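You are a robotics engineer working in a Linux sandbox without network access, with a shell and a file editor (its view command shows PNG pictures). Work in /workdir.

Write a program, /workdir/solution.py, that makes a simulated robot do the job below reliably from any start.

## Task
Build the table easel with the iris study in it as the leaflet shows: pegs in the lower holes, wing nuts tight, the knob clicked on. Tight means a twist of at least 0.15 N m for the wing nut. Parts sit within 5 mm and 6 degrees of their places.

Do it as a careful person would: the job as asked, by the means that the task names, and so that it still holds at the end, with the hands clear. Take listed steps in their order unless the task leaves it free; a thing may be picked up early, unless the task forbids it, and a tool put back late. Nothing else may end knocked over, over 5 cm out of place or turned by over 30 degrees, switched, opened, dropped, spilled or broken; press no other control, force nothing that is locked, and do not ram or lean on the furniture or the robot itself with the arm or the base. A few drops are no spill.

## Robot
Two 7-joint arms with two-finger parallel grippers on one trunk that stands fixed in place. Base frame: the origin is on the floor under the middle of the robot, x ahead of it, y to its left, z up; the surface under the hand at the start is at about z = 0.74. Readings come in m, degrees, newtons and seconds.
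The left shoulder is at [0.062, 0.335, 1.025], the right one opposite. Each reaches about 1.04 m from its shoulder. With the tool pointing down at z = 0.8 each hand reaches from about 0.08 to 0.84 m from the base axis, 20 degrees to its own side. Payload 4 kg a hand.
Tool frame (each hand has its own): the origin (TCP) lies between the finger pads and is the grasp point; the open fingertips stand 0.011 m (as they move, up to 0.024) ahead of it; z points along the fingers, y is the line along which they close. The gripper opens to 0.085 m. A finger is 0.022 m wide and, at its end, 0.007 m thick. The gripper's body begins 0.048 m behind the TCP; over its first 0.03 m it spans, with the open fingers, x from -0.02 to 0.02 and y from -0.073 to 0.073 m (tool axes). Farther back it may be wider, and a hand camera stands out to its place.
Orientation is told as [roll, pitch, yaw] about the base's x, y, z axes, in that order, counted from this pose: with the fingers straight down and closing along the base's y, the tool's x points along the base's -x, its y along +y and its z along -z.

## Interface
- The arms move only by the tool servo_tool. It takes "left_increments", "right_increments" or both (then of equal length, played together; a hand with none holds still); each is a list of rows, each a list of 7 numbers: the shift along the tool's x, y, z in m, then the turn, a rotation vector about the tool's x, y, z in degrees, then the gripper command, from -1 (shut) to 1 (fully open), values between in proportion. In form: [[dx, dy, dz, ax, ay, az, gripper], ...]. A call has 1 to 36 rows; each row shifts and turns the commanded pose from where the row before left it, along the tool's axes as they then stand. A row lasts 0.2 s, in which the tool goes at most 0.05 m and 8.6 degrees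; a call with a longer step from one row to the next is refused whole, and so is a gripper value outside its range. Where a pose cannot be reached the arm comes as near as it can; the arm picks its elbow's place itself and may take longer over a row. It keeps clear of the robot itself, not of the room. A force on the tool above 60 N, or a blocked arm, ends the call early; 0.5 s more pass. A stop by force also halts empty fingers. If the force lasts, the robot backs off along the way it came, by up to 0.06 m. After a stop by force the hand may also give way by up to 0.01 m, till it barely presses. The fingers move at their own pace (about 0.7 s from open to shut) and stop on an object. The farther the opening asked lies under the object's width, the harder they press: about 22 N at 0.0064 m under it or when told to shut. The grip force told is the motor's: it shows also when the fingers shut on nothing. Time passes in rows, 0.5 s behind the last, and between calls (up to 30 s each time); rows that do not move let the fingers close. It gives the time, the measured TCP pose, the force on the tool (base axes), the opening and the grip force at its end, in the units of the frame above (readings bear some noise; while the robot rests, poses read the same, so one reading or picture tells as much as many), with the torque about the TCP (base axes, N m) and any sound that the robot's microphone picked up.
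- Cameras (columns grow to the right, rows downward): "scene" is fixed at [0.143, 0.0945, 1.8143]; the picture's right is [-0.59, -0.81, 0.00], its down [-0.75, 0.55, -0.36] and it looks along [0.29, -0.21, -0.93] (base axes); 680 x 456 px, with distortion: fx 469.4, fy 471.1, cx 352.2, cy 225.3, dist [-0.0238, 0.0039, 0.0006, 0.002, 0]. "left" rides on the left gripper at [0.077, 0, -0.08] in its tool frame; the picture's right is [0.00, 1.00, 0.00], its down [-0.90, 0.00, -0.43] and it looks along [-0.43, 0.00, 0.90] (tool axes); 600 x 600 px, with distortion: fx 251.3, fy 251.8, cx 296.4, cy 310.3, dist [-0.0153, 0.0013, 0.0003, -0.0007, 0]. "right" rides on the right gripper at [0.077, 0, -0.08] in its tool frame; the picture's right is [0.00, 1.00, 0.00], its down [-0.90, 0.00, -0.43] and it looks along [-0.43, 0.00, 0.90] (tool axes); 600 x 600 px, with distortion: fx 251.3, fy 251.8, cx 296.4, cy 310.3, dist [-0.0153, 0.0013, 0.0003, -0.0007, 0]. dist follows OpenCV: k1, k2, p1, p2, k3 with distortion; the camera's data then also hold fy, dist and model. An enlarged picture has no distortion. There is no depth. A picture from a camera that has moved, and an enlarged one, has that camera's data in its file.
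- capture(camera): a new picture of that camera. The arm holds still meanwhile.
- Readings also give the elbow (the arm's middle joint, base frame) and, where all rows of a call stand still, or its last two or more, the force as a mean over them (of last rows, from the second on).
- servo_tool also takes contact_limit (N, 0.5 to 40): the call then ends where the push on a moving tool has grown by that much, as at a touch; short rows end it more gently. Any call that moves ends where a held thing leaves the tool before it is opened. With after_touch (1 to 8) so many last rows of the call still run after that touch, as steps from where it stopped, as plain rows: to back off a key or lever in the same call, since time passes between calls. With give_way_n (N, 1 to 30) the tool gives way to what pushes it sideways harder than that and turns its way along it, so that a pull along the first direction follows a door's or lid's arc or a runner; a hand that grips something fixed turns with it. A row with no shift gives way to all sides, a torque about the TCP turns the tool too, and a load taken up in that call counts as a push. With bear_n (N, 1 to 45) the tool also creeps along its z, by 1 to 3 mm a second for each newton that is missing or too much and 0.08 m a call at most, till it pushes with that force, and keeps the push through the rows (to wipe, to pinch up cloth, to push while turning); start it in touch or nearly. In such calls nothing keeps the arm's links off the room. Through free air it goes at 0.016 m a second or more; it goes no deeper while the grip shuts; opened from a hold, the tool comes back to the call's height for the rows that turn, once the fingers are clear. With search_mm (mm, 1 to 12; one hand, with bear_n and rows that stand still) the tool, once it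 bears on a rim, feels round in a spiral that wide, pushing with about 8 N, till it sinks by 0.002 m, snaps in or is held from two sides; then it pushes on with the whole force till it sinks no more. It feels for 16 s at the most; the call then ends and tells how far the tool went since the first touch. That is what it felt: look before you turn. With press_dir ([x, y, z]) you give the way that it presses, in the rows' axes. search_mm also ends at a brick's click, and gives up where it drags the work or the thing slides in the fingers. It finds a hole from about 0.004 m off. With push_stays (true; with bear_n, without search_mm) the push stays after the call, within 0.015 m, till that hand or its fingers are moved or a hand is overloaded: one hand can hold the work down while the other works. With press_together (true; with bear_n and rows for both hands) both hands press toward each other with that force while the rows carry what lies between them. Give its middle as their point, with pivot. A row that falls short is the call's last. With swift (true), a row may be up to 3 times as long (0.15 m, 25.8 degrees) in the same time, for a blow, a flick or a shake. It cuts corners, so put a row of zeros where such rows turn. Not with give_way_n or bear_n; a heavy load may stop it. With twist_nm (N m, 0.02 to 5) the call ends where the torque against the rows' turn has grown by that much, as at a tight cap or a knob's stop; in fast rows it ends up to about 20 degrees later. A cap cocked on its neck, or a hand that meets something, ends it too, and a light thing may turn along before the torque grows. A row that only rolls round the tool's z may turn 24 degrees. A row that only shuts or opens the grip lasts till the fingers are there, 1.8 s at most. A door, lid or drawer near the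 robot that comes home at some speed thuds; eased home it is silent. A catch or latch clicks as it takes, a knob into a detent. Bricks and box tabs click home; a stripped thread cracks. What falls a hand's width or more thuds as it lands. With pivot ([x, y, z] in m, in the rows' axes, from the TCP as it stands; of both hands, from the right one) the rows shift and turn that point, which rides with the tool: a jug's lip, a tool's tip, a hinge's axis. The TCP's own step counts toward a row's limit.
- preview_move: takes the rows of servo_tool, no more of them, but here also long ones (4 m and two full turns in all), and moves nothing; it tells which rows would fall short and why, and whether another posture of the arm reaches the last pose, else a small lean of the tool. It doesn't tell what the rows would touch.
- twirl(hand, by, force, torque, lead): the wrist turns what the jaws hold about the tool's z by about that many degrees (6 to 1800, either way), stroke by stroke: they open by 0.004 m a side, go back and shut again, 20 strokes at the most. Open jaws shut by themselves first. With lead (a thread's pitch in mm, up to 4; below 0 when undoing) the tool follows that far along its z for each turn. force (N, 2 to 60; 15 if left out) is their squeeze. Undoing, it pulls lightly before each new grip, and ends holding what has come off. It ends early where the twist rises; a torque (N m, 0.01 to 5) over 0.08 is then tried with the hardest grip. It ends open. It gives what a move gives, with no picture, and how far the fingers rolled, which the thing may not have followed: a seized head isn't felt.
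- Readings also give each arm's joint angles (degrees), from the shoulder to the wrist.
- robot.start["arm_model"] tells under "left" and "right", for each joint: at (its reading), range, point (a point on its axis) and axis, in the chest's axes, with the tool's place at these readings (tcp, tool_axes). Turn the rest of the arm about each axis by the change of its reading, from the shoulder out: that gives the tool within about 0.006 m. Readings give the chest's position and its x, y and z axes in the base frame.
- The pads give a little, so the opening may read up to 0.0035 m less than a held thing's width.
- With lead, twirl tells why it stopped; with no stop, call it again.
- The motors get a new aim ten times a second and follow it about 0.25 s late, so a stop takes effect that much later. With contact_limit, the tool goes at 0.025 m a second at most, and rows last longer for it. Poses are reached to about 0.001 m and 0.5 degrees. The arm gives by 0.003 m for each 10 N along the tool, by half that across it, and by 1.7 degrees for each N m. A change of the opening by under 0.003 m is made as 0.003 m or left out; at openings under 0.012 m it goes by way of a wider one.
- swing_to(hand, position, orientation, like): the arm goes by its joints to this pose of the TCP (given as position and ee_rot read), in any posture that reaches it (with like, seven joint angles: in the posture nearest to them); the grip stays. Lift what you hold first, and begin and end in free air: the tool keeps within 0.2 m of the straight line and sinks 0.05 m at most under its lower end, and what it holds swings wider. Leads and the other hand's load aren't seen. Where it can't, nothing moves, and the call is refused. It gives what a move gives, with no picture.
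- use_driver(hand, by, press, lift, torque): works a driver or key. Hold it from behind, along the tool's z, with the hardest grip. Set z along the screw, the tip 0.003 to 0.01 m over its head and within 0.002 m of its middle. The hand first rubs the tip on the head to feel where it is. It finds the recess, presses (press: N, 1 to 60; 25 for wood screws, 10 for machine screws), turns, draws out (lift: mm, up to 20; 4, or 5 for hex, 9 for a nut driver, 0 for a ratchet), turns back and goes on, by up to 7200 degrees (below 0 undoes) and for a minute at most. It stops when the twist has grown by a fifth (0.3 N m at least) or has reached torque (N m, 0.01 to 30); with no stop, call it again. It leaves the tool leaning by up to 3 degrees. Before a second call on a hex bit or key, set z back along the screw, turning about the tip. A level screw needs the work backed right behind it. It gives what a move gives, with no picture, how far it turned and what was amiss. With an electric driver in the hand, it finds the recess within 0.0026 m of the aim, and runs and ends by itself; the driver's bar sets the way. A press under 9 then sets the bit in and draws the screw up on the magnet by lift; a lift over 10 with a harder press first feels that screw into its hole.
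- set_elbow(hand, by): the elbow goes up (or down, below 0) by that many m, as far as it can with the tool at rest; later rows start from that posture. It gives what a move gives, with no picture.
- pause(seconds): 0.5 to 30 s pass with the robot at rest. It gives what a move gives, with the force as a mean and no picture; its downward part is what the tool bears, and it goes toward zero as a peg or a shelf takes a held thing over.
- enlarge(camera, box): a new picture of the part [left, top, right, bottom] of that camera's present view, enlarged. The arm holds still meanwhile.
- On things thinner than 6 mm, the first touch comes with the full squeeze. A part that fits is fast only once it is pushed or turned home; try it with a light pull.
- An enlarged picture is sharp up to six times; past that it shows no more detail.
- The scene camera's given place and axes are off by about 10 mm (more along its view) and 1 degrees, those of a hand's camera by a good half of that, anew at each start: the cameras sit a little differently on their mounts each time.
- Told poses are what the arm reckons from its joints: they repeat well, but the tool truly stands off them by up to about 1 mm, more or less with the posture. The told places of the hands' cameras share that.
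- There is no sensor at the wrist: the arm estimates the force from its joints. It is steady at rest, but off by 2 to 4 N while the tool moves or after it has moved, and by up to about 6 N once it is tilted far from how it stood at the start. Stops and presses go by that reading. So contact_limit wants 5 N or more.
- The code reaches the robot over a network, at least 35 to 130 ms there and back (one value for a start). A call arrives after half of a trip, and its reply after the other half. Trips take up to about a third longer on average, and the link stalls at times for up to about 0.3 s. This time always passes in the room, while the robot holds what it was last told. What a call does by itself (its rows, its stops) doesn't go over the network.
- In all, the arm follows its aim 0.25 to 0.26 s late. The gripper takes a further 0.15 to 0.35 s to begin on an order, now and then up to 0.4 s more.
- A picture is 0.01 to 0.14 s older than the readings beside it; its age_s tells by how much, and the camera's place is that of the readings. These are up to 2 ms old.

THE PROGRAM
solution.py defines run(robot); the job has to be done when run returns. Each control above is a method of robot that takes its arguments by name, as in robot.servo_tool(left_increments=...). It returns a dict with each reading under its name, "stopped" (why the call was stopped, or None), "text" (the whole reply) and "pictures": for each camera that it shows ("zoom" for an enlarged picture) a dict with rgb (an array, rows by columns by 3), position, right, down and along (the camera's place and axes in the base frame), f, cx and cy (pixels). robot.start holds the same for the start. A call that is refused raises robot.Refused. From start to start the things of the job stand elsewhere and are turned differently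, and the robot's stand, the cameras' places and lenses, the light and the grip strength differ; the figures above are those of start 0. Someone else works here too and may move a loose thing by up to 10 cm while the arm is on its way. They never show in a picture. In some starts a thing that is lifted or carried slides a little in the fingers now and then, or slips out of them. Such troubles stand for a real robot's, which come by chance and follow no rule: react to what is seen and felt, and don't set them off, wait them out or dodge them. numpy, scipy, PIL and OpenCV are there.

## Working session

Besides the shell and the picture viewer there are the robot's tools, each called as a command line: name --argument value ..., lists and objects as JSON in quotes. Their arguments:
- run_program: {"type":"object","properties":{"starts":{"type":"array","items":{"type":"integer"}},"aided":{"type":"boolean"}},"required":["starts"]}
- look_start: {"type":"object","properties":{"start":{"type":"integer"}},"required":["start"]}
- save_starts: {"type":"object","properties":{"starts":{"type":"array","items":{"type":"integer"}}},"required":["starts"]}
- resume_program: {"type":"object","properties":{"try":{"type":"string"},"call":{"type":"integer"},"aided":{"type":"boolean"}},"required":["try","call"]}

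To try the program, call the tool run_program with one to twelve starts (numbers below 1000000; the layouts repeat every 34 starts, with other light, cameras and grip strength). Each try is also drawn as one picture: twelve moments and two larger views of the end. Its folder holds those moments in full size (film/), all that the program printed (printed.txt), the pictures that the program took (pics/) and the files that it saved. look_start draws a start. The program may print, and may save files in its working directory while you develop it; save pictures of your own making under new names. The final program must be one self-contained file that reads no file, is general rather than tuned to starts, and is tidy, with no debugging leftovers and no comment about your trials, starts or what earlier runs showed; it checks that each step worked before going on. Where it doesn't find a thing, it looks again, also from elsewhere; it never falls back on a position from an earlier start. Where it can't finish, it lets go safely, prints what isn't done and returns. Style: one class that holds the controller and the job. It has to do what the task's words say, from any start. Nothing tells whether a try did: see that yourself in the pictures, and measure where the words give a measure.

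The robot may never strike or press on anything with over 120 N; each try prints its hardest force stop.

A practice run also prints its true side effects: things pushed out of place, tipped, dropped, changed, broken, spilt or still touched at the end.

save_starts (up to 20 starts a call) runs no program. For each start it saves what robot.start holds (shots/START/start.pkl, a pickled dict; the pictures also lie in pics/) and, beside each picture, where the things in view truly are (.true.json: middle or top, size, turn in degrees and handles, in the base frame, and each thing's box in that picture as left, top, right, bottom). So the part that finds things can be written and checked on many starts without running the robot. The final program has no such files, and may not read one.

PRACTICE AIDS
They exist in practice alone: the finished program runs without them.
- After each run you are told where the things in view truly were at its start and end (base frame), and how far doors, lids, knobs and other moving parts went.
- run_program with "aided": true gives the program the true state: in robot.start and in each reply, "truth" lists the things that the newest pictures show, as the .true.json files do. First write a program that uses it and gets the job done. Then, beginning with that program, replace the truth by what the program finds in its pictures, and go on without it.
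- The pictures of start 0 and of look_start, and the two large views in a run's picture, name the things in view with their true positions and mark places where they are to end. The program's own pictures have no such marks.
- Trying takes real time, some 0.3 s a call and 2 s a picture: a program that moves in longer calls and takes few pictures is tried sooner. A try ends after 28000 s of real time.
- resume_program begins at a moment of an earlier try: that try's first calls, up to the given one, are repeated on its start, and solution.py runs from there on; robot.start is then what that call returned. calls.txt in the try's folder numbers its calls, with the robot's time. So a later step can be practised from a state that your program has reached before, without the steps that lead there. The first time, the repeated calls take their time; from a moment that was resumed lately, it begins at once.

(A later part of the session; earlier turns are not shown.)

```bash
cd /workdir && cat src/c_vision.py src/d_parts.py
```

```text
# ---------------------------------------------------------------- pictures

def make_view(picture, camera):
    """A picture without distortion, with its camera's told pose."""
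    image = picture['rgb']
    f, centre = float(picture['f']), np.array([picture['cx'], picture['cy']], float)
    if picture.get('dist') is not None:
        lens = np.array([[f, 0, centre[0]], [0, picture.get('fy', f), centre[1]], [0, 0, 1]])
        ideal = np.array([[f, 0, centre[0]], [0, f, centre[1]], [0, 0, 1]])
        image = cv2.undistort(image, lens, np.asarray(picture['dist'], float), None, ideal)
    axes = np.stack([picture['right'], picture['down'], picture['along']], 1)
    told = frame(Rotation.from_matrix(axes).as_matrix(), picture['position'])
    return Record(camera=camera, image=image, f=f, centre=centre, told=told, pose=told,
                  size=np.array(image.shape[1::-1]), blockers=[], maps={})


def pixels(view, seen):
    """Pixels of points that are given in the camera's frame."""
    return view.centre + view.f * seen[..., :2] / np.maximum(seen[..., 2:], 1e-3)


def project(view, points):
    return pixels(view, apply(inverse(view.pose), points))


def on_plane(view, uv, height):
    uv = np.asarray(uv, float)
    rays = np.concatenate([(uv - view.centre) / view.f, np.ones(uv.shape[:-1] + (1,))], -1) @ view.pose[:3, :3].T
    return view.pose[:3, 3] + rays * ((height - view.pose[2, 3]) / np.minimum(rays[..., 2:], -1e-6))


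def hidden(points, eye, boxes, slack):
    """Whether any of the boxes, made smaller by slack, lies between each point and the eye."""
    if not len(boxes) or not len(points):
        return np.zeros(len(points), bool)
    way = eye - points
    way = np.where(np.abs(way) < 1e-9, 1e-9, way)[:, None]
    a = (boxes[:, :, 0] + slack - points[:, None]) / way
    b = (boxes[:, :, 1] - slack - points[:, None]) / way
    enter, leave = np.minimum(a, b).max(2), np.maximum(a, b).min(2)
    return ((enter < leave) & (leave > 0) & (enter < 1)).any(1)


def edge_table(form, eye):
    """The shape's edges and the outlines of its rods as seen from the eye, fillets allowed for."""
    start, end, first, second = form.start, form.end, form.first, form.second
    sight = unit(eye - (start + end) / 2)
    a, b = (first * sight).sum(1), (second * sight).sum(1)
    facing = np.where(form.convex, np.maximum(a, b) > 0.03, np.minimum(a, b) > 0.03)
    outline = form.convex & (np.minimum(a, b) <= 0)
    facing &= form.sharp | outline
    out = unit(np.cross(end - start, sight))
    out *= np.sign((out * (first + second)).sum(1))[:, None]
    offset = form.radius[:, None] * (np.where(outline[:, None], out, unit(first + second)) - first - second)
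    start, end = start + offset, end + offset
    for x, y, z0, z1, radius in form.rods:
        to = (eye - (x, y, 0)) * (1, 1, 0)
        near = min(radius / max(np.linalg.norm(to), 1e-6), 1.0)
        for side in (-1, 1):
            normal = near * unit(to) + side * np.sqrt(1 - near ** 2) * np.cross(UP, unit(to))
            start = np.vstack([start, (x, y, z0) + radius * normal])
            end = np.vstack([end, (x, y, z1) + radius * normal])
            facing, outline, out = np.append(facing, near < 0.5), np.append(outline, True), np.vstack([out, normal])
    return start, end, facing, outline, out


def edge_samples(view, form, pose, others=(), gap=7.0):
    """Points on the edges of a shape that the view shows; others are (boxes, pose, slack) in the way."""
    to_camera = inverse(view.pose) @ pose
    eye = inverse(to_camera)[:3, 3]
    start, end, facing, outline, out = edge_table(form, eye)
    depth = np.maximum(np.minimum(apply(to_camera, start)[:, 2], apply(to_camera, end)[:, 2]), 0.05)
    across = np.linalg.norm(np.cross(end - start, unit(eye - (start + end) / 2)), axis=1)
    spread = np.cumsum(np.minimum(view.f * across / depth / gap, 150) * facing)
    count = np.diff(np.floor(spread + 0.5), prepend=0).astype(int)
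    edge = np.repeat(np.arange(len(start)), count)
    share = (np.arange(len(edge)) - np.repeat(np.cumsum(count) - count, count) + 0.5) / np.maximum(count[edge], 1)
    points = start[edge] + share[:, None] * (end - start)[edge]
    seen = apply(to_camera, points)
    uv = pixels(view, seen)
    keep = (seen[:, 2] > 0.02) & (uv > 4).all(1) & (uv < view.size - 5).all(1)
    keep[keep] = ~hidden(points[keep] + 0.0015 * unit(eye - points[keep]), eye, form.solids,
                         0.0001 + 0.4 * form.radius.max())
    for boxes, place, slack in (*others, *view.blockers):
        into = inverse(place) @ pose
        keep[keep] = ~hidden(apply(into, points[keep]), apply(into, eye), boxes, slack)
    edge, points, uv = edge[keep], points[keep], uv[keep]
    along = unit(pixels(view, apply(to_camera, points + 1e-4 * unit(end - start)[edge])) - uv)
    normal = along[:, ::-1] * (1, -1)
    normal *= np.where(((pixels(view, apply(to_camera, points + 1e-4 * out[edge])) - uv) * normal).sum(1) < 0,
                       -1, 1)[:, None]
    return Record(points=points, uv=uv, normal=normal, edge=edge, share=share[keep], outline=outline[edge])


def slopes(view):
    """The picture's gradients along its columns and rows, with the dark tones stretched."""
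    if not hasattr(view, 'slopes'):
        image = cv2.GaussianBlur(view.image.astype(np.float32), (0, 0), 0.7)
        image = 255 * ((image + 12) / 267) ** 0.75
        view.slopes = [cv2.Scharr(image, cv2.CV_32F, *d, scale=1 / 32) for d in ((1, 0), (0, 1))]
    return view.slopes


def edge_profiles(view, samples, reach):
    """How strong an edge the picture shows at each step across each sample."""
    steps = np.arange(-reach - 1, reach + 2)
    along = samples.normal[:, ::-1] * (-1, 1)
    total = np.zeros((2, len(along), len(steps), 3), np.float32)
    for side in (-1.5, 0, 1.5):
        at = ((samples.uv + side * along)[:, None] + steps[:, None] * samples.normal[:, None]).astype(np.float32)
        for k, slope in enumerate(slopes(view)):
            total[k] += cv2.remap(slope, at[..., 0], at[..., 1], cv2.INTER_LINEAR) / 3
    across, lengthwise = (np.linalg.norm(total[0] * d[:, None, :1] + total[1] * d[:, None, 1:], axis=2)
                          for d in (samples.normal, along))
    return steps, across, lengthwise


def edge_matches(view, samples, reach, keep=3):
    """For each sample the offsets and strengths of the best picture edges within reach pixels."""
    steps, across, lengthwise = edge_profiles(view, samples, reach)
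    before, here, after = across[:, :-2], across[:, 1:-1], across[:, 2:]
    peak = (here > before) & (here >= after) & (here > 2.5) & (here > 2 * lengthwise[:, 1:-1])
    offset = steps[1:-1] + 0.5 * (before - after) / np.minimum(before - 2 * here + after, -1e-6) * peak
    strength = peak * here / (here + 8)
    best = np.argsort(-strength * np.exp(-0.5 * (offset / reach) ** 2), 1)[:, :keep]
    return np.take_along_axis(offset, best, 1), np.take_along_axis(strength, best, 1)


def fit(arrange, spread, reaches, others, start=None):
    """Fits numbers with the given spreads (or covariance), so that the shapes' edges lie on the pictures' edges.

    arrange(numbers) lists (key, view, camera pose, shape, pose). reaches are the search widths,
    in pixels, of the rounds. The result holds the numbers, their uncertainty and, for each
    listed sight, the number of samples and the share of them that found an edge.
    """
    spread = np.linalg.cholesky(spread) if np.ndim(spread) == 2 else np.diag(spread)
    numbers = np.zeros(len(spread)) if start is None else np.linalg.solve(spread, start)
    information, support = np.eye(len(spread)), []

    def in_camera(x):
        return [inverse(camera) @ pose for _, _, camera, _, pose in arrange(spread @ x)]

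    for reach in reaches:
        sights, now = arrange(spread @ numbers), in_camera(numbers)
        probes = [in_camera(numbers + 1e-3 * e) for e in np.eye(len(spread))]
        rows, offsets, strengths, weights, owners = [], [], [], [], []
        for i, (key, view, camera, form, pose) in enumerate(sights):
            view.pose = camera
            samples = edge_samples(view, form, pose, others(key, view))
            if len(samples.uv) < 6:
                continue
            row = np.zeros((len(samples.uv), len(spread)))
            for k, probe in enumerate(probes):
                if np.abs(probe[i] - now[i]).max() > 1e-13:
                    row[:, k] = ((pixels(view, apply(probe[i], samples.points)) - samples.uv)
                                 * samples.normal).sum(1) / 1e-3
            offset, strength = edge_matches(view, samples, int(np.ceil(reach)))
            rows.append(row)
            offsets.append(offset)
            strengths.append(strength)
            weights.append(1 / (1 + np.bincount(samples.edge)[samples.edge] / 8))
            owners.append(np.full(len(row), i))
        if not rows:
            support = [(0, 0.0)] * len(sights)
            break
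        rows, offsets, strengths, weights, owners = map(np.concatenate, (rows, offsets, strengths, weights, owners))
        step = np.zeros(len(spread))
        for width in np.maximum(reach * np.array([0.6, 0.45, 0.35, 0.25, 0.2, 0.2]), 0.7):
            miss = offsets - (rows @ step)[:, None]
            belief = strengths / (1 + (miss / width) ** 2) ** 2
            pick = belief.argmax(1)[:, None]
            weight = weights * np.take_along_axis(belief, pick, 1)[:, 0] / width ** 2
            information = rows.T @ (rows * weight[:, None]) + np.eye(len(spread))
            step = np.linalg.solve(information, rows.T @ (weight * np.take_along_axis(offsets, pick, 1)[:, 0]) - numbers)
        numbers = numbers + step
        found = ((np.abs(offsets - (rows @ step)[:, None]) < 1.5) & (strengths > 0)).any(1)
        support = [(int((owners == i).sum()), float(found[owners == i].mean()) if (owners == i).any() else 0.0)
                   for i in range(len(sights))]
    cover = spread @ np.linalg.inv(information) @ spread.T
    count = sum(n for n, _ in support)
    return Record(numbers=spread @ numbers, cover=cover, error=np.sqrt(np.diag(cover)), support=support, count=count,
                  share=sum(n * s for n, s in support) / max(count, 1))


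# ---------------------------------------------------------------- the parts

def pair(make):
    """What make gives for the left and for the right side, in one list."""
    return [thing for side in (-1, 1) for thing in make(side)]


def bores(radius, height):
    return pair(lambda s: ring((70 * s, 0, 0), 2, radius, -1, True) + ring((70 * s, 0, height), 2, radius, 1, True))


def slot(floor=-1):
    return block(25, 11, (floor, 60))


def kind(form, tone, rests, grips, turns=1, heavy=False):
    """A kind of part.

    rests names the axes that may point up as it lies loose, the usual one first. grips lists the
    closing axis and the block between the pads, with 'round' where they touch it along a line only.
    Turned about its z by a turns-th of a circle, it is the same.
    """
    ups = {'z': np.eye(4), '-z': turn('x', 180), 'y': turn('x', 90), '-y': turn('x', -90),
           'x': turn('y', -90), '-x': turn('y', 90)}
    lying = []
    for name in rests.split():
        outline = apply(ups[name], corners(form.bounds))
        lying.append(shift(*-outline.mean(0)[:2], -outline[:, 2].min()) @ ups[name])
    return Record(form=form, tone=tone, rests=lying, layings=[(rest, np.eye(4)) for rest in lying], grips=grips,
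                  heavy=heavy, grasps=None,
                  small=np.ptp(form.bounds, axis=1).max() < 0.04,
                  alike=np.array([turn('z', 360 * i / turns) for i in range(turns)]))


WING = [(6.5, 1.65), (11.9, 4.1), (16.8, 12.9), (15.9, 17.8), (11.3, 17.8), (6.2, 10.1)]
KINDS = {
    'sole': kind(shape([block(210, 50, (0, 28))],
                       [slot(8)] + pair(lambda s: [block((70 * s - 15.5, 70 * s + 15.5), 60, (12, 40))])),
                 'dark', 'z -z y', [('y', block(100, 50, (0, 28))), ('z', block(100, 50, (0, 28)))], 2, heavy=True),
    'foot': kind(shape([block(30, (-85, 75), (0, 20)), block(30, 72, (0, 52))],
                       [block(40, 51, (-1, 12)), block(19, 19, (-1, 60))], [(0, -66, 20, 32.5, 4)],
                       ring((0, -66, 33.5), 2, 3.3, 1) + ring((0, -66, 20), 2, 4, 1, convex=False), fillet=0.6),
                 'light', 'z x -x -z', [('x', block(30, 72, (12, 52))), ('y', block(30, 72, (20, 52)))]),
    'upright': kind(shape([block(18, 18, (0, 178))], [], [(0, 0, 178, 201, 3)],
                          pair(lambda s: ring((0, 9 * s, 58), 1, 4.4, s, True) + ring((0, 9 * s, 86), 1, 4.4, s, True))
                          + ring((0, 0, 201), 2, 2, 1), fillet=0.3),
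                    'light', '-y x', [('x', block(18, 18, (0, 178))), ('y', block(18, 18, (0, 178)))], 2),
    'peg': kind(shape(rods=[(0, 0, 0, 19, 7), (0, 0, -16, 0, 4)], extra=[block(4, 4, (-17, 20))],
                      lines=ring((0, 0, 0), 2, 7, -1) + ring((0, 0, 20), 2, 6, 1) + ring((0, 0, -17), 2, 3, -1)),
                'dark', 'y -z', [('x', block(14, 14, (0, 19)), 'round')], 12),
    'trough': kind(shape([block(176, 34, (0, 16))], [block(116, 24, (5, 30))], lines=bores(4.6, 16), fillet=0.3),
                   'light', 'z -z y', [('y', block(176, 34, (0, 16))), ('z', block(176, 34, (0, 16)))], 2),
    'ledge': kind(shape([block(190, (-40, 18), (0, 16))], [slot(), block(108, (-28, -14.4), (5, 30))]
                        + pair(lambda s: [block((70 * s - 9.5, 70 * s + 9.5), 19, 60)]), fillet=0.3),
                  'light', 'z -z y -y', [('y', block(190, (-40, 18), (0, 16))), ('z', block(190, (-40, 18), (0, 16)))]),
    'rail': kind(shape([block(176, 28.5, (0, 12))], [slot()], lines=bores(3.87, 12), fillet=0.3),
                 'light', 'z y', [('y', block(176, 28.5, (0, 12))), ('z', block(176, 28.5, (0, 12)))], 2),
    'nut': kind(shape(rods=[(0, 0, 0, 9.15, 6.5)],
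                      extra=pair(lambda s: [block(sorted((6.5 * s, 12.8 * s)), 2.5, (3, 12)),
                                            block(sorted((10.2 * s, 16.9 * s)), 2.5, (9, 17.8))]),
                      lines=ring((0, 0, 0), 2, 6.5, -1) + ring((0, 0, 9.15), 2, 6.5, 1)
                      + pair(lambda s: plate([(s * x, z) for x, z in WING][::s], 2.5))),
                'brass', 'y z', [], 2),
    'mast': kind(shape([block(24, 10, (0, 248))], [], [(0, 0, 248, 257, 3)], ring((0, 0, 257), 2, 2.5, 1), fillet=0.7),
                 'light', 'x y', [('y', block(24, 10, (0, 248))), ('x', block(24, 10, (0, 248)))], 2),
    'study': kind(shape([block(100, 12, (0, 147))], fillet=0.3),
                  'paper', 'z -y y x -x', [('y', block(100, 12, (121, 147)))]),
    'clamp': kind(shape([block(52, (-35, 12), (0, 18))], [block(25.5, 11.5, 60), block(60, (-28.6, -13.5), (-1, 5))],
                        fillet=0.7),
                  'light', 'z -z y -y x -x', [('x', block(52, (-35, 12), (0, 18))), ('y', block(52, (-35, 12), (0, 18))),
                                              ('z', block(52, (-35, 12), (0, 18)))]),
    'knob': kind(shape(rods=[(0, 0, 0, 13, 11)], extra=[block(8, 8, (0, 16))],
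                       lines=ring((0, 0, 0), 2, 11, -1), contours=ring((0, 0, 13), 2, 11, 1)),
                 'dark', 'z -z y', [('x', block(22, 22, (0, 13)), 'round')], 12),
}
FINGER_ROOM = 0.007
WEAK = 3.5

# Let go on its side, a wing nut rolls onto one wing or tips onto both. From a lean it rights itself on its base.
NUT_ROLL, NUT_PITCH = 18, 31
KINDS['nut'].rests += [KINDS['nut'].rests[0] @ motion for motion in (
    turn('z', NUT_ROLL), turn('z', -NUT_ROLL), about((0, -0.0065, 0.00915), turn('x', NUT_PITCH)))]
KINDS['nut'].layings = [(KINDS['nut'].rests[1], about((0, -0.0065 * side, 0), turn('x', 32 * side)))
                        for side in (0, 1, -1)] + KINDS['nut'].layings[:1]


def block_pinches(sort):
    """Yields the pinches of a part's grips: the pose of the fingertips' middle, the width and the cost."""
    for name, box, *touch in sort.grips:
        closing = 'xyz'.index(name)
        short, long = sorted({0, 1, 2} - {closing}, key=lambda a: box[a, 1] - box[a, 0])
        if touch:
            short, long = 1 - closing, 2
        size = box[:, 1] - box[:, 0]
        spots = np.tile(box.mean(1), (int(size[long] / 0.002) + 1, 1 if touch else int(size[short] / 0.002) + 1, 1))
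        spots[..., long] += np.linspace(-0.48, 0.48, spots.shape[0])[:, None] * size[long]
        spots[..., short] += 0 if touch else np.linspace(-0.45, 0.45, spots.shape[1]) * size[short]
        spots = spots.reshape(-1, 3)
        full = min(len(spots), 11 if touch else 110)
        pace, brim = np.clip(size[long] / 8, 0.0015, 0.012), 0.003 if touch else 1e-9
        for angle in np.radians(np.arange(0, 360, 15)):
            z = np.cos(angle) * np.eye(3)[long] + np.sin(angle) * np.eye(3)[short]
            rotation = np.stack([np.cross(np.eye(3)[closing], z), np.eye(3)[closing], z], 1)
            depths = [np.sign(z[short]) * (size[short] / 2 - spare - 0.011 * abs(z[long]))
                      for spare in (0.0022, 0.006, 0.013, 0.022)] if abs(z[short]) > 0.01 else [0.0]
            for depth, along in itertools.product(depths, np.arange(-size[long] / 2 - 0.006, size[long] / 2 + 0.01, pace)):
                tip = box.mean(1) + depth * np.eye(3)[short] + along * np.eye(3)[long]
                seen = (spots - tip) @ rotation
                held = np.clip(np.min([0.011 - np.abs(seen[:, 0]), -seen[:, 2], seen[:, 2] + 0.034], 0) / brim, 0, 1)
                if held.sum() >= (3.5 if touch else 0.45 * min(full, 60)):
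                    lever = np.linalg.norm(np.delete(held @ spots / held.sum() - sort.form.middle, closing))
                    yield (frame(rotation, tip), size[closing],
                           2 * (1 - min(held.sum() / full, 1)) + (lever / (0.012 if sort.heavy else 0.09)) ** 2)


def corner_pinches(mouth, gap):
    """Yields the leaning pinches that dip a corner of the pads into a gap, with its mouth's y along the closing."""
    for lean in np.radians([30, 45, 60, -30, -45, -60]):
        depth = min((gap - 0.0032) * abs(np.sin(2 * lean)) / 2, 0.0058)
        yield (mouth @ shift(-depth / np.tan(2 * lean), 0, -depth) @ turn('y', -np.degrees(lean))
               @ shift(0.011 * np.sign(lean)) @ frame(FINGERS_DOWN))


def wall_pinches(x, y, z, gap, width):
    """Yields the pinches, lengthwise, from a gap in a part's top; they serve where a plain one is out of reach."""
    for side in (-1, 1):
        for pinch in corner_pinches(shift(side * x * MM, y * MM, z * MM) @ turn('z', 90), gap * MM):
            yield pinch, width * MM, WEAK


def nut_pinches():
    """Yields the pinches of a wing nut: its boss from above or by its faces, and its wing tips."""
    yield frame(FINGERS_DOWN, (0, 0, 0.0027)), 0.013, 0.0
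    for side in (0, 180):
        tips = turn('z', side) @ frame([[0, 1, 0], [0, 0, -1], [-1, 0, 0]], (0, 0, 0.0135))
        for roll in (NUT_ROLL, -NUT_ROLL):
            yield turn('z', roll) @ tips @ shift(0, 0, 0.0056), 0.033, 1.0
        for (pitch, depth, cost), lean in itertools.product(((0, 0.0056, 0), (NUT_PITCH, 0.0024, 1.5)), range(-60, 61, 15)):
            margin = depth / (np.cos(np.radians(lean)) + abs(np.sin(np.radians(lean))))
            yield (tips @ turn('y', lean - pitch) @ shift(np.sign(lean) * (0.011 - margin), 0, margin), 0.034,
                   cost + 0.6 * bool(lean))
        for pinch in corner_pinches(turn('z', side) @ shift(0, 0.00125, 0.0046) @ turn('x', -90), 0.0118):
            yield pinch, 0.0092, WEAK


def grasps_of(sort):
    """All the ways to pinch a kind of part: tool poses in its frame, widths, the hand's boxes and costs."""
    if sort.grasps is not None:
        return sort.grasps
    special = {'nut': nut_pinches(), 'ledge': wall_pinches(74.5, -21.2, 16, 13.6, 41),
               'sole': wall_pinches(33.5, 0, 28, 11, 42)}
    pinches = [*block_pinches(sort), *(pinch for name in special if KINDS[name] is sort for pinch in special[name])]
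    found = [(pinch @ shift(0, 0, -fingertip(width)) @ turn('z', flip), width, cost)
             for pinch, width, cost in pinches for flip in (0, 180)]
    tools, widths, costs = map(np.array, zip(*found))
    boxes = np.array([hand_boxes(w, FINGER_ROOM) for w in np.unique(widths)])[np.unique(widths, return_inverse=True)[1]]
    fine = (costs < 4) & (clearance(placed(boxes, tools), placed(sort.form.body, np.eye(4))[0], 0.001) > -0.0003)
    fine = np.nonzero(fine)[0][np.argsort(costs[fine], kind='stable')]
    copies = sort.alike[:max(len(sort.alike) // 2, 1)]
    index = np.repeat(fine, len(copies))
    sort.grasps = Record(tool=(copies @ tools[fine, None]).reshape(-1, 4, 4), width=widths[index],
                         boxes=boxes[index], cost=costs[index])
    return sort.grasps


def step(name, seat, mates, leads, sights=(), stands=np.eye(4), slack=5.0):
    """A step of the leaflet, in the sole's frame and in mm.

    mates are the earlier steps whose parts take this one, each with the point where it enters. leads
    are the offsets that the part passes, counted back from its seat; sights its points that have to be seen.
    Within the slack of its seat, nothing is left that the part could catch on.
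    """
    return Record(name=name, seat=shift(*np.array(seat) * MM) @ stands, leads=np.array(leads) * MM, slack=slack * MM,
                  mates=[(number, np.array(point) * MM) for number, point in mates], sights=np.array(sights) * MM)


SIDES = ((0, -70), (1, 70))
LEAFLET = (
    [step('sole', (0, 0, 0), [], [(0, 0, 70)])]
    + [step('foot', (x, 0, 0), [(0, (x, 0, 28))], [(0, 0, 22), (0, 0, 50)]) for _, x in SIDES]
    + [step('upright', (x, 0, 12), [(1 + i, (x, 0, 52))], [(0, 0, 46), (0, 0, 66)], [(0, 0, 0), (0, 0, -20)])
       for i, x in SIDES]
    + [step('peg', (x, -9, 70), [(3 + i, (x, -9, 70))], [(0, -23, 0), (0, -45, 0)], [(0, 0, -25)], turn('x', 90), 2.5)
       for i, x in SIDES]
    + [step('trough', (0, -66, 20), [(1 + i, (x, -66, 33)) for i, x in SIDES], [(0, 0, 19), (0, -15, 45)]),
       step('ledge', (0, 0, 77), [(3 + i, (x, 0, 190)) for i, x in SIDES], [(0, 0, 142), (0, 0, 162)]),
       step('rail', (0, 0, 190), [(3 + i, (x, 0, 213)) for i, x in SIDES], [(0, 0, 29), (0, 0, 49)])]
    + [step('nut', (x, 0, 207.8), [(3 + i, (x, 0, 213))], [(0, 0, 12), (0, 0, 35)], slack=2.6) for i, x in SIDES]
    + [step('mast', (0, 0, 8), [(9, (0, 0, 202))], [(0, 0, 200), (0, 0, 220)], [(0, 0, 0), (0, 0, -20)]),
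       step('study', (0, -21.2, 82), [(8, (0, -21.2, 93))], [(0, 0, 17), (0, -40, 35)]),
       step('clamp', (0, 0, 224), [(12, (0, 0, 256))], [(0, 0, 47), (0, 0, 67)], slack=2.6),
       step('knob', (0, 0, 256), [(12, (0, 0, 265))], [(0, 0, 15), (0, 0, 35)])])
STUDY = 13

# How far a part may be off its seat: along x, y and z in mm, and about them in degrees.
PLAY = {'sole': (1.5, 1.5, 0.8, 0.15, 0.15, 0.6), 'foot': (0.35, 0.35, 0.05, 0, 0, 0.5),
        'upright': (0.5, 0.5, 0.1, 0.4, 0.4, 1.5), 'peg': (1, 1, 1, 0, 0, 0), 'trough': (0.7, 0.7, 0.2, 0, 0, 0.4),
        'ledge': (1, 1, 0.5, 0.7, 0.4, 0.5), 'rail': (1.5, 1.5, 0.2, 0.3, 0.2, 0.6), 'nut': (1, 1, 0.5, 0, 0, 5),
        'mast': (0.5, 0.5, 0.1, 0.3, 0.3, 2), 'study': (3, 0.6, 0.5, 1, 0.3, 0.6), 'clamp': (1.5, 1.5, 1, 2, 1, 1.5),
        'knob': (1.5, 1.5, 1, 0, 0, 0)}
```

```bash
cd /workdir && cat src/m_class.py src/n_move.py src/p_look.py
```

```text
# ---------------------------------------------------------------- the job

class Trouble(Exception):
    """A step went amiss and has to be thought out anew."""


def first_of(things):
    return next(filter(None, things), None)


WIDE_OPEN = 0.085
LIFT = 0.07
FLOOR_ROOM = 0.0007
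GRAZE = 0.0025
TOUCH = 6.0
HANDY = np.array([0.47, -0.05])
CAMERA = frame(Rotation.from_matrix([[0, -0.902, -0.431], [1, 0, 0], [0, -0.431, 0.902]]).as_matrix(), (0.077, 0, -0.08))
EASEL_ROOM = np.array([block(214, 54, (0, 28)), block(180, (-88, 78), (0, 52))])
RACK = block(72, 52, (-6, 13))
RACK_FLOOR = 0.006
CHEST = block((-150, 155), 920, (780, 905))
POLE = block(80, 80, (905, 1900))

# A foot that catches above this height is off along the sole; one that catches below it, across the sole.
NOTCH_CATCH = 0.0142

# The pads turn a wing nut as paddles, one on each wing; their squeeze times 0.055 m is the twist.
PADDLE_OPENING = 0.017
CLEAR_OF_WINGS = 0.044
PADDLE_HEIGHT = 0.2045
TIGHT_SQUEEZE = 4.8
TIGHT_HEIGHT = 0.202
KNOB_TOP = 0.273


class EaselBuilder:
    """Drives the robot and builds the easel.

    parts lists the parts in the order of the leaflet; the first so many that are done stand in
    the easel, whose frame is the site. A part that has to be looked for has no pose.
    """

    def __init__(self, robot):
        self.robot, self.reply = robot, robot.start
        chest = np.array(robot.start['chest position'])
        self.hands = [Record(name=name, arm=make_arm(robot.start['arm_model'][name], chest), opening=WIDE_OPEN,
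                             load=None, hold=None, width=0.0, origin=None, escape=[], mount=np.eye(4), doubt=1.0,
                             pictures=0) for name in ('left', 'right')]
        for hand in self.hands:
            hand.aim = self.tool(hand)
            hand.lens = make_view(robot.start['pictures'][hand.name], hand.name)
            hand.camera = inverse(hand.aim) @ hand.lens.told
        self.scene = make_view(robot.start['pictures']['scene'], 'scene')
        self.scene_mount = np.eye(4)
        self.height = 0.74
        self.middle = on_plane(self.scene, self.scene.centre, self.height)
        head = block(140, 140, 140) + self.scene.told[:3, 3, None]
        self.fixtures = {'robot': placed(np.array([CHEST, POLE, head]), np.eye(4))[0]}
        self.table = self.site = self.reserved = self.cover = None
        self.parts = [Record(name=step.name, sort=KINDS[step.name], pose=None, last=self.middle, shunned=[],
                             hemmed=(None, False), room=np.zeros((0, 5, 3)), layings=0, shoves=0, fast=step.name not in ('nut', 'knob')) for step in LEAFLET]
        self.done, self.mirages = 0, []
        self.clicked = self.unsure = False
        self.random = np.random.default_rng(1)

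    def built(self):
        return self.parts[:self.done]

    def loose(self):
        return [part for part in self.parts[self.done:] if part.pose is not None]

    def missing(self):
        return [part for part in self.parts if part.pose is None]

    def number(self, part):
        return next(i for i, each in enumerate(self.parts) if each is part)

    @staticmethod
    def centre(part):
        return apply(part.pose, part.sort.form.middle)

    def lose(self, part):
        if part.pose is not None:
            part.last, part.pose, part.layings = self.centre(part), None, 0

    def disbelieve(self, part):
        """Takes a part for lost; whatever looks like it in the same place counts for less from now on."""
        self.mirages.append((part.name, self.centre(part)))
        self.lose(part)

    # ------------------------------------------------------------ moving the arms

    def call(self, control, **arguments):
        try:
            reply = getattr(self.robot, control)(**arguments)
        except self.robot.Refused as refusal:
            raise Trouble(f'{control} was refused: {refusal}')
        if 'left_position' in reply:
            self.reply = reply
        self.clicked |= bool(re.search('heard:.*(snap|click)', reply['text']))
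        return reply

    def reading(self, hand, name):
        return np.array(self.reply[f'{hand.name}_{name}'], float)

    def tool(self, hand):
        return pose_from_reading(self.reading(hand, 'position'), self.reading(hand, 'ee_rot'))

    def joints(self, hand):
        return self.reading(hand, 'joint angles')

    def other(self, hand):
        return self.hands[hand is self.hands[0]]

    def follow(self, hand, poses, **options):
        """Leads the tool through the poses, a row for each; tells why it stopped early, if it did."""
        rows, way = [], [hand.aim]
        for pose in poses:
            for station in straight(way[-1], pose, 0.049, 8.5):
                change = inverse(way[-1]) @ station
                step, spin = change[:3, 3].round(4), np.degrees(rotation_vector(change[:3, :3])).round(2)
                rows.append([*step.tolist(), *spin.tolist(), 2 * hand.opening / WIDE_OPEN - 1])
                way.append(way[-1] @ nudge([*step, *np.radians(spin)]))
        stopped = None
        for first in range(0, len(rows), 36):
            reply = self.call('servo_tool', **{f'{hand.name}_increments': rows[first:first + 36]}, **options)
            stopped = reply['stopped']
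            if not stopped and 'out of reach' in reply['text'] and apart(self.tool(hand), way[first:first + 37][-1])[0] > 0.01:
                stopped = 'its way is out of reach'
            if stopped:
                break
        tool, hand.aim = self.tool(hand), way[-1]
        if stopped:
            fine = [between(a, b, share) for a, b in zip(way, way[1:]) for share in np.linspace(0, 1, 21)]
            hand.aim = min(fine, key=lambda pose: np.abs(pose - tool).sum())
        distance, angle = apart(hand.aim, tool)
        length = sum(np.linalg.norm(row[:3]) + np.linalg.norm(row[3:6]) * MM for row in rows)
        hand.doubt += 0.01 + (length / 0.15) ** 2 + bool(stopped)
        if (distance > 0.003 or angle > 2) and np.linalg.norm(self.reading(hand, 'force')) < 5:
            hand.aim, hand.doubt = tool, 1.0
        elif not options and not stopped and length > 0.0025 and distance < 0.003:
            hand.doubt /= 1 + hand.doubt
            hand.aim = between(hand.aim, tool, hand.doubt)
        self.feel_load(hand)
        return stopped

    def feel_load(self, hand):
        """Makes sure that the fingers still hold what they took."""
        opening = self.reading(hand, 'opening')
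        if hand.load is not None and opening < hand.width - 0.004:
            part = hand.load
            part.pose = self.tool(hand) @ hand.hold
            if opening > 0.001:
                opening = self.call('pause', seconds=1.0)[f'{hand.name}_opening']
            if opening > 0.001:
                hand.width = float(opening)
                raise Trouble(f'the {part.name} has tipped in the fingers')
            hand.load = None
            self.lose(part)
            raise Trouble(f'the {part.name} slipped out of the fingers')

    def go(self, hand, pose, pace=0.04, **options):
        return self.follow(hand, straight(hand.aim, pose, pace), **options)

    def push(self, hand, pose):
        """Moves gently toward a pose till something is firmly in the way; tells how far short the tool stays."""
        left = np.inf
        for _ in range(5):
            stopped = self.go(hand, pose, 0.005, contact_limit=TOUCH)
            before, left = left, apart(self.tool(hand), pose)[0]
            if not stopped or left < 0.0025 or before - left < 0.001:
                break
        return left

    def twist(self, hand, rows, **options):
        """Rolls the tool about its z and works the jaws; each row is an angle and an opening. Tells how far it got."""
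        increments = [[0, 0, 0, 0, 0, float(angle), 2 * opening / WIDE_OPEN - 1] for angle, opening in rows]
        stopped = self.call('servo_tool', **{f'{hand.name}_increments': increments}, **options)['stopped']
        angle = sum(angle for angle, _ in rows)
        if stopped:
            angle = (heading((inverse(hand.aim) @ self.tool(hand))[:3, 0]) + 90) % 360 - 90
        hand.aim, hand.opening = self.tool(hand) if stopped else hand.aim @ turn('z', angle), rows[-1][1]
        return angle, stopped

    def set_jaws(self, hand, opening):
        hand.opening = float(np.clip(opening, 0, WIDE_OPEN))
        self.follow(hand, [hand.aim])

    def swing(self, hand, pose, joints, splits=2):
        """Goes by the joints; a way that the robot finds too wide is split in halves."""
        try:
            self.call('swing_to', hand=hand.name, position=pose[:3, 3].tolist(), orientation=angles_of(pose),
                      like=joints.tolist())
        except Trouble:
            if not splits:
                raise
            middle = (self.joints(hand) + joints) / 2
            self.swing(hand, forward(hand.arm, middle)[0], middle, splits - 1)
            self.swing(hand, pose, joints, splits - 1)
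        hand.aim, hand.doubt = self.tool(hand), 3.0
        self.feel_load(hand)

    def arm_boxes(self, hand, joints=None):
        joints = self.joints(hand) if joints is None else joints
        return np.concatenate([placed(hand_boxes(hand.opening), forward(hand.arm, joints)[0])[0],
                               link_boxes(hand.arm, joints)[0]])

    def is_free(self, hand, stations, fixed, room=0.02):
        """Whether the arm and its load keep clear on the way from posture to posture."""
        path = np.concatenate([np.linspace(a, b, 2 * len(by_joints(hand.arm, a, b)) + 1)
                               for a, b in zip(stations, stations[1:])])
        tools = forward(hand.arm, path)[0]
        links = link_boxes(hand.arm, path)
        movers = placed(hand_boxes(hand.opening if hand.load is None else hand.width), tools)
        gap = clearance(links[:, 1:], fixed, 0.03)
        if hand.load is not None:
            load = placed(hand.load.sort.form.hull, tools @ hand.hold)
            gap = np.minimum(gap, [clearance(a[None], b, 0.03)[0] for a, b in zip(load, links)])
            movers = np.concatenate([movers, load], 1)
        gap = np.min([gap, clearance(movers, fixed, 0.03), lowest(movers) - self.height], 0)
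        gone = np.cumsum(np.append(0, np.abs(np.diff(movers[:, :, 3], axis=0)).max((1, 2))))
        ends = np.minimum(gap[[0, -1]], room / 2) - 0.002
        needed = np.minimum(room, np.minimum(ends[0] + 4 * room * gone, ends[1] + 4 * room * (gone[-1] - gone)))
        return bool((gap >= needed).all())

    def raised(self, hand, joints, by):
        """A posture near this one with the tool higher, and drawn in where the arm is too short."""
        start = forward(hand.arm, joints)[0]
        end = moved(start, by * UP)
        wrist = end[:3, 3] - end[:3, 2] * hand.arm.lengths[2] - hand.arm.shoulder
        spare = np.sqrt(max(0.71 ** 2 - wrist[2] ** 2, 0)) - np.hypot(*wrist[:2])
        path = track(hand.arm, joints, straight(start, moved(end, min(spare, 0) * unit(wrist * (1, 1, 0)))))
        return joints if path is None else path[-1]

    def detours(self, hand, start, end):
        """Postures to go by, the shortest ways first."""
        yield []
        rises = (0, 0.06, 0.13, 0.21, 0.3)
        before, after = ([self.raised(hand, joints, by) if by else joints for by in rises] for joints in (start, end))
        for i, k in sorted(itertools.product(range(5), repeat=2), key=sum)[1:]:
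            yield [before[i]] * (i > 0) + [after[k]] * (k > 0)
        for _ in range(120):
            a, b = before[self.random.integers(5)], after[self.random.integers(5)]
            middle = a + (b - a) * self.random.uniform(0, 1, 7) + self.random.normal(0, 20, 7)
            middle[1] -= self.random.uniform(0, 25)
            yield [a, np.clip(middle, hand.arm.range[:, 0] + 12, hand.arm.range[:, 1] - 12), b]

    def travel(self, hand, pose, joints):
        """Takes the tool through free air to a pose, in about this posture."""
        fixed = np.concatenate([self.obstacles(hand.load), self.arm_boxes(self.other(hand))])
        start = self.joints(hand)
        ways = (vias for room in (0.02, 0.008) for vias in self.detours(hand, start, joints)
                if self.is_free(hand, [start, *vias, joints], fixed, room))
        vias = next(ways, None)
        if vias is None:
            raise Trouble(f'the {hand.name} arm finds no free way')
        queue, now = [], start
        for number, (a, b) in enumerate(zip([start, *vias], [*vias, joints])):
            tools = list(forward(hand.arm, by_joints(hand.arm, a, b))[0])
            tools[-1] = pose if number == len(vias) else tools[-1]
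            path = track(hand.arm, now, tools)
            if path is not None and np.abs(path[-1] - b).max() < 35:
                queue, now = queue + tools + tools[-1:], path[-1]
            else:
                self.run_through(hand, queue)
                self.swing(hand, tools[-1], b)
                queue, now = [], self.joints(hand)
        self.run_through(hand, queue)
        if apart(self.tool(hand), pose)[0] > 0.004 or np.abs(self.joints(hand) - joints).max() > 50:
            self.swing(hand, pose, joints)

    def run_through(self, hand, poses):
        stopped = self.follow(hand, poses) if poses else None
        if stopped:
            raise Trouble(f'the {hand.name} arm was stopped: {stopped}')

    # ------------------------------------------------------------ measuring in pictures

    def picture(self, hand, points=None, margin=12):
        """A new view from a hand's camera (from the scene camera for no hand), enlarged round the points."""
        lens = hand.lens if hand else self.scene
        mount = hand.mount if hand else self.scene_mount
        lens.pose = (self.tool(hand) @ hand.camera if hand else lens.told) @ mount
        size = lens.size
        if points is not None:
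            uv = np.clip(project(lens, points), 0, size - 1)
            share = float(np.clip(((np.ptp(uv, axis=0) + 2 * margin) / size).max(), 1 / 5, 1))
        if points is None or share > 0.9:
            view = make_view(self.call('capture', camera=lens.camera)['pictures'][lens.camera], lens.camera)
        else:
            low = np.clip((uv.min(0) + uv.max(0) - share * size) / 2, 0, size * (1 - share))
            box = np.concatenate([low, low + share * size]).astype(int).tolist()
            view = make_view(self.call('enlarge', camera=lens.camera, box=box)['pictures']['zoom'], lens.camera)
        view.hand, view.pose = hand, view.told @ mount
        if hand:
            hand.pictures += 1
            hand.camera = between(hand.camera, inverse(self.tool(hand)) @ view.told, 1 / hand.pictures)
            view.tool = view.told @ inverse(hand.camera)
        view.blockers = [(CHEST[None], np.eye(4), 0.0)]
        for each in self.hands:
            boxes = hand_boxes(float(self.reading(each, 'opening')))
            view.blockers += ([(boxes[:9], self.tool(each), 0.0)] if each is hand
                              else as_blockers(self.arm_boxes(each), -0.008))
        return view

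    def adjust(self, views, groups, reach, shown=None, cover=None, without=None):
        """Fits groups of parts to the views; each group is (parts, pivot, spreads in mm and degrees).

        The result tells the new poses, and for each part how many samples were in sight and matched.
        reach is how far off, in metres, the parts may appear at first.
        """
        parts = list({id(part): part for members, _, _ in groups for part in members}.values())
        spreads = np.array([spread for _, _, spread in groups], float) * ([MM] * 3 + [np.pi / 180] * 3)
        free, starts = spreads > 0, [view.pose for view in views]
        pivots = [(pivot, inverse(pivot)) for _, pivot, _ in groups]
        poses = {}

        def arrange(numbers):
            sixes = np.zeros(spreads.shape)
            sixes[free] = numbers
            poses.update({id(part): part.pose for part in parts})
            for (members, _, _), (pivot, back), six in zip(groups[::-1], pivots[::-1], sixes[::-1]):
                motion = pivot @ nudge(six) @ back
                poses.update({id(part): motion @ poses[id(part)] for part in members})
            return [(part, view, start, part.sort.form, poses[id(part)]) for view, start in zip(views, starts)
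                    for part in shown or parts]

        def others(part, _):
            return [(each.sort.form.solids, poses.get(id(each), each.pose), -0.0004) for each in self.parts
                    if each is not part and each is not without and each.pose is not None
                    and np.linalg.norm(each.pose[:3, 3] - part.pose[:3, 3]) < 0.35]

        near = np.median([np.linalg.norm(apply(p.pose, p.sort.form.middle) - starts[0][:3, 3]) for p in shown or parts])
        widest = float(np.clip(reach * views[0].f / near, 3, 30))
        reaches = [r for r in (widest, widest / 2, widest / 4) if r > 3] + [3, 2]
        result = fit(arrange, spreads[free] if cover is None else cover + np.diag(spreads[free] ** 2), reaches, others)
        sights = arrange(result.numbers)
        result.poses = {key: rigid(pose) for key, pose in poses.items()}
        result.score = result.count * (result.share - 0.4)
        result.seen = {id(part): (0, 0.0) for part in parts}
        for (part, *_), (count, share) in zip(sights, result.support):
            before = result.seen[id(part)]
            result.seen[id(part)] = (before[0] + count, (before[0] * before[1] + count * share) / max(before[0] + count, 1))
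        return result

    def accept(self, result):
        """Takes over the poses that a fit has found."""
        for part in self.parts:
            part.pose = result.poses.get(id(part), part.pose)
        if self.done:
            self.site = self.parts[0].pose

    def refit(self, views, parts, pivot, spread, starts, reach):
        """Fits a rigid group of parts from where it is thought to be and from other starts, and keeps what fits best."""
        homes, best = [part.pose for part in parts], None
        for start in [np.eye(4), *starts]:
            for part, home in zip(parts, homes):
                part.pose = pivot @ start @ inverse(pivot) @ home
            result = self.adjust(views, [(parts, pivot @ start, spread)], reach)
            if best is None or result.score > best.score + 3 + 0.1 * abs(best.score):
                best = result
        self.accept(best)
        return best

    def find_easel(self, view, point):
        """Fits the easel to a view; it may have been shoved a little, or turned about a point."""
        starts = [start for side in (-1, 1) for start in (shift(x=0.005 * side), shift(y=0.005 * side), turn('z', 3 * side))]
        result = self.refit([view], self.built(), frame(self.site[:3, :3], point), (3, 3, 1, 0, 0, 2), starts, 0.005)
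        if result.count > 40 and result.share < 0.4:
            raise Trouble('the easel is not where it was')
```

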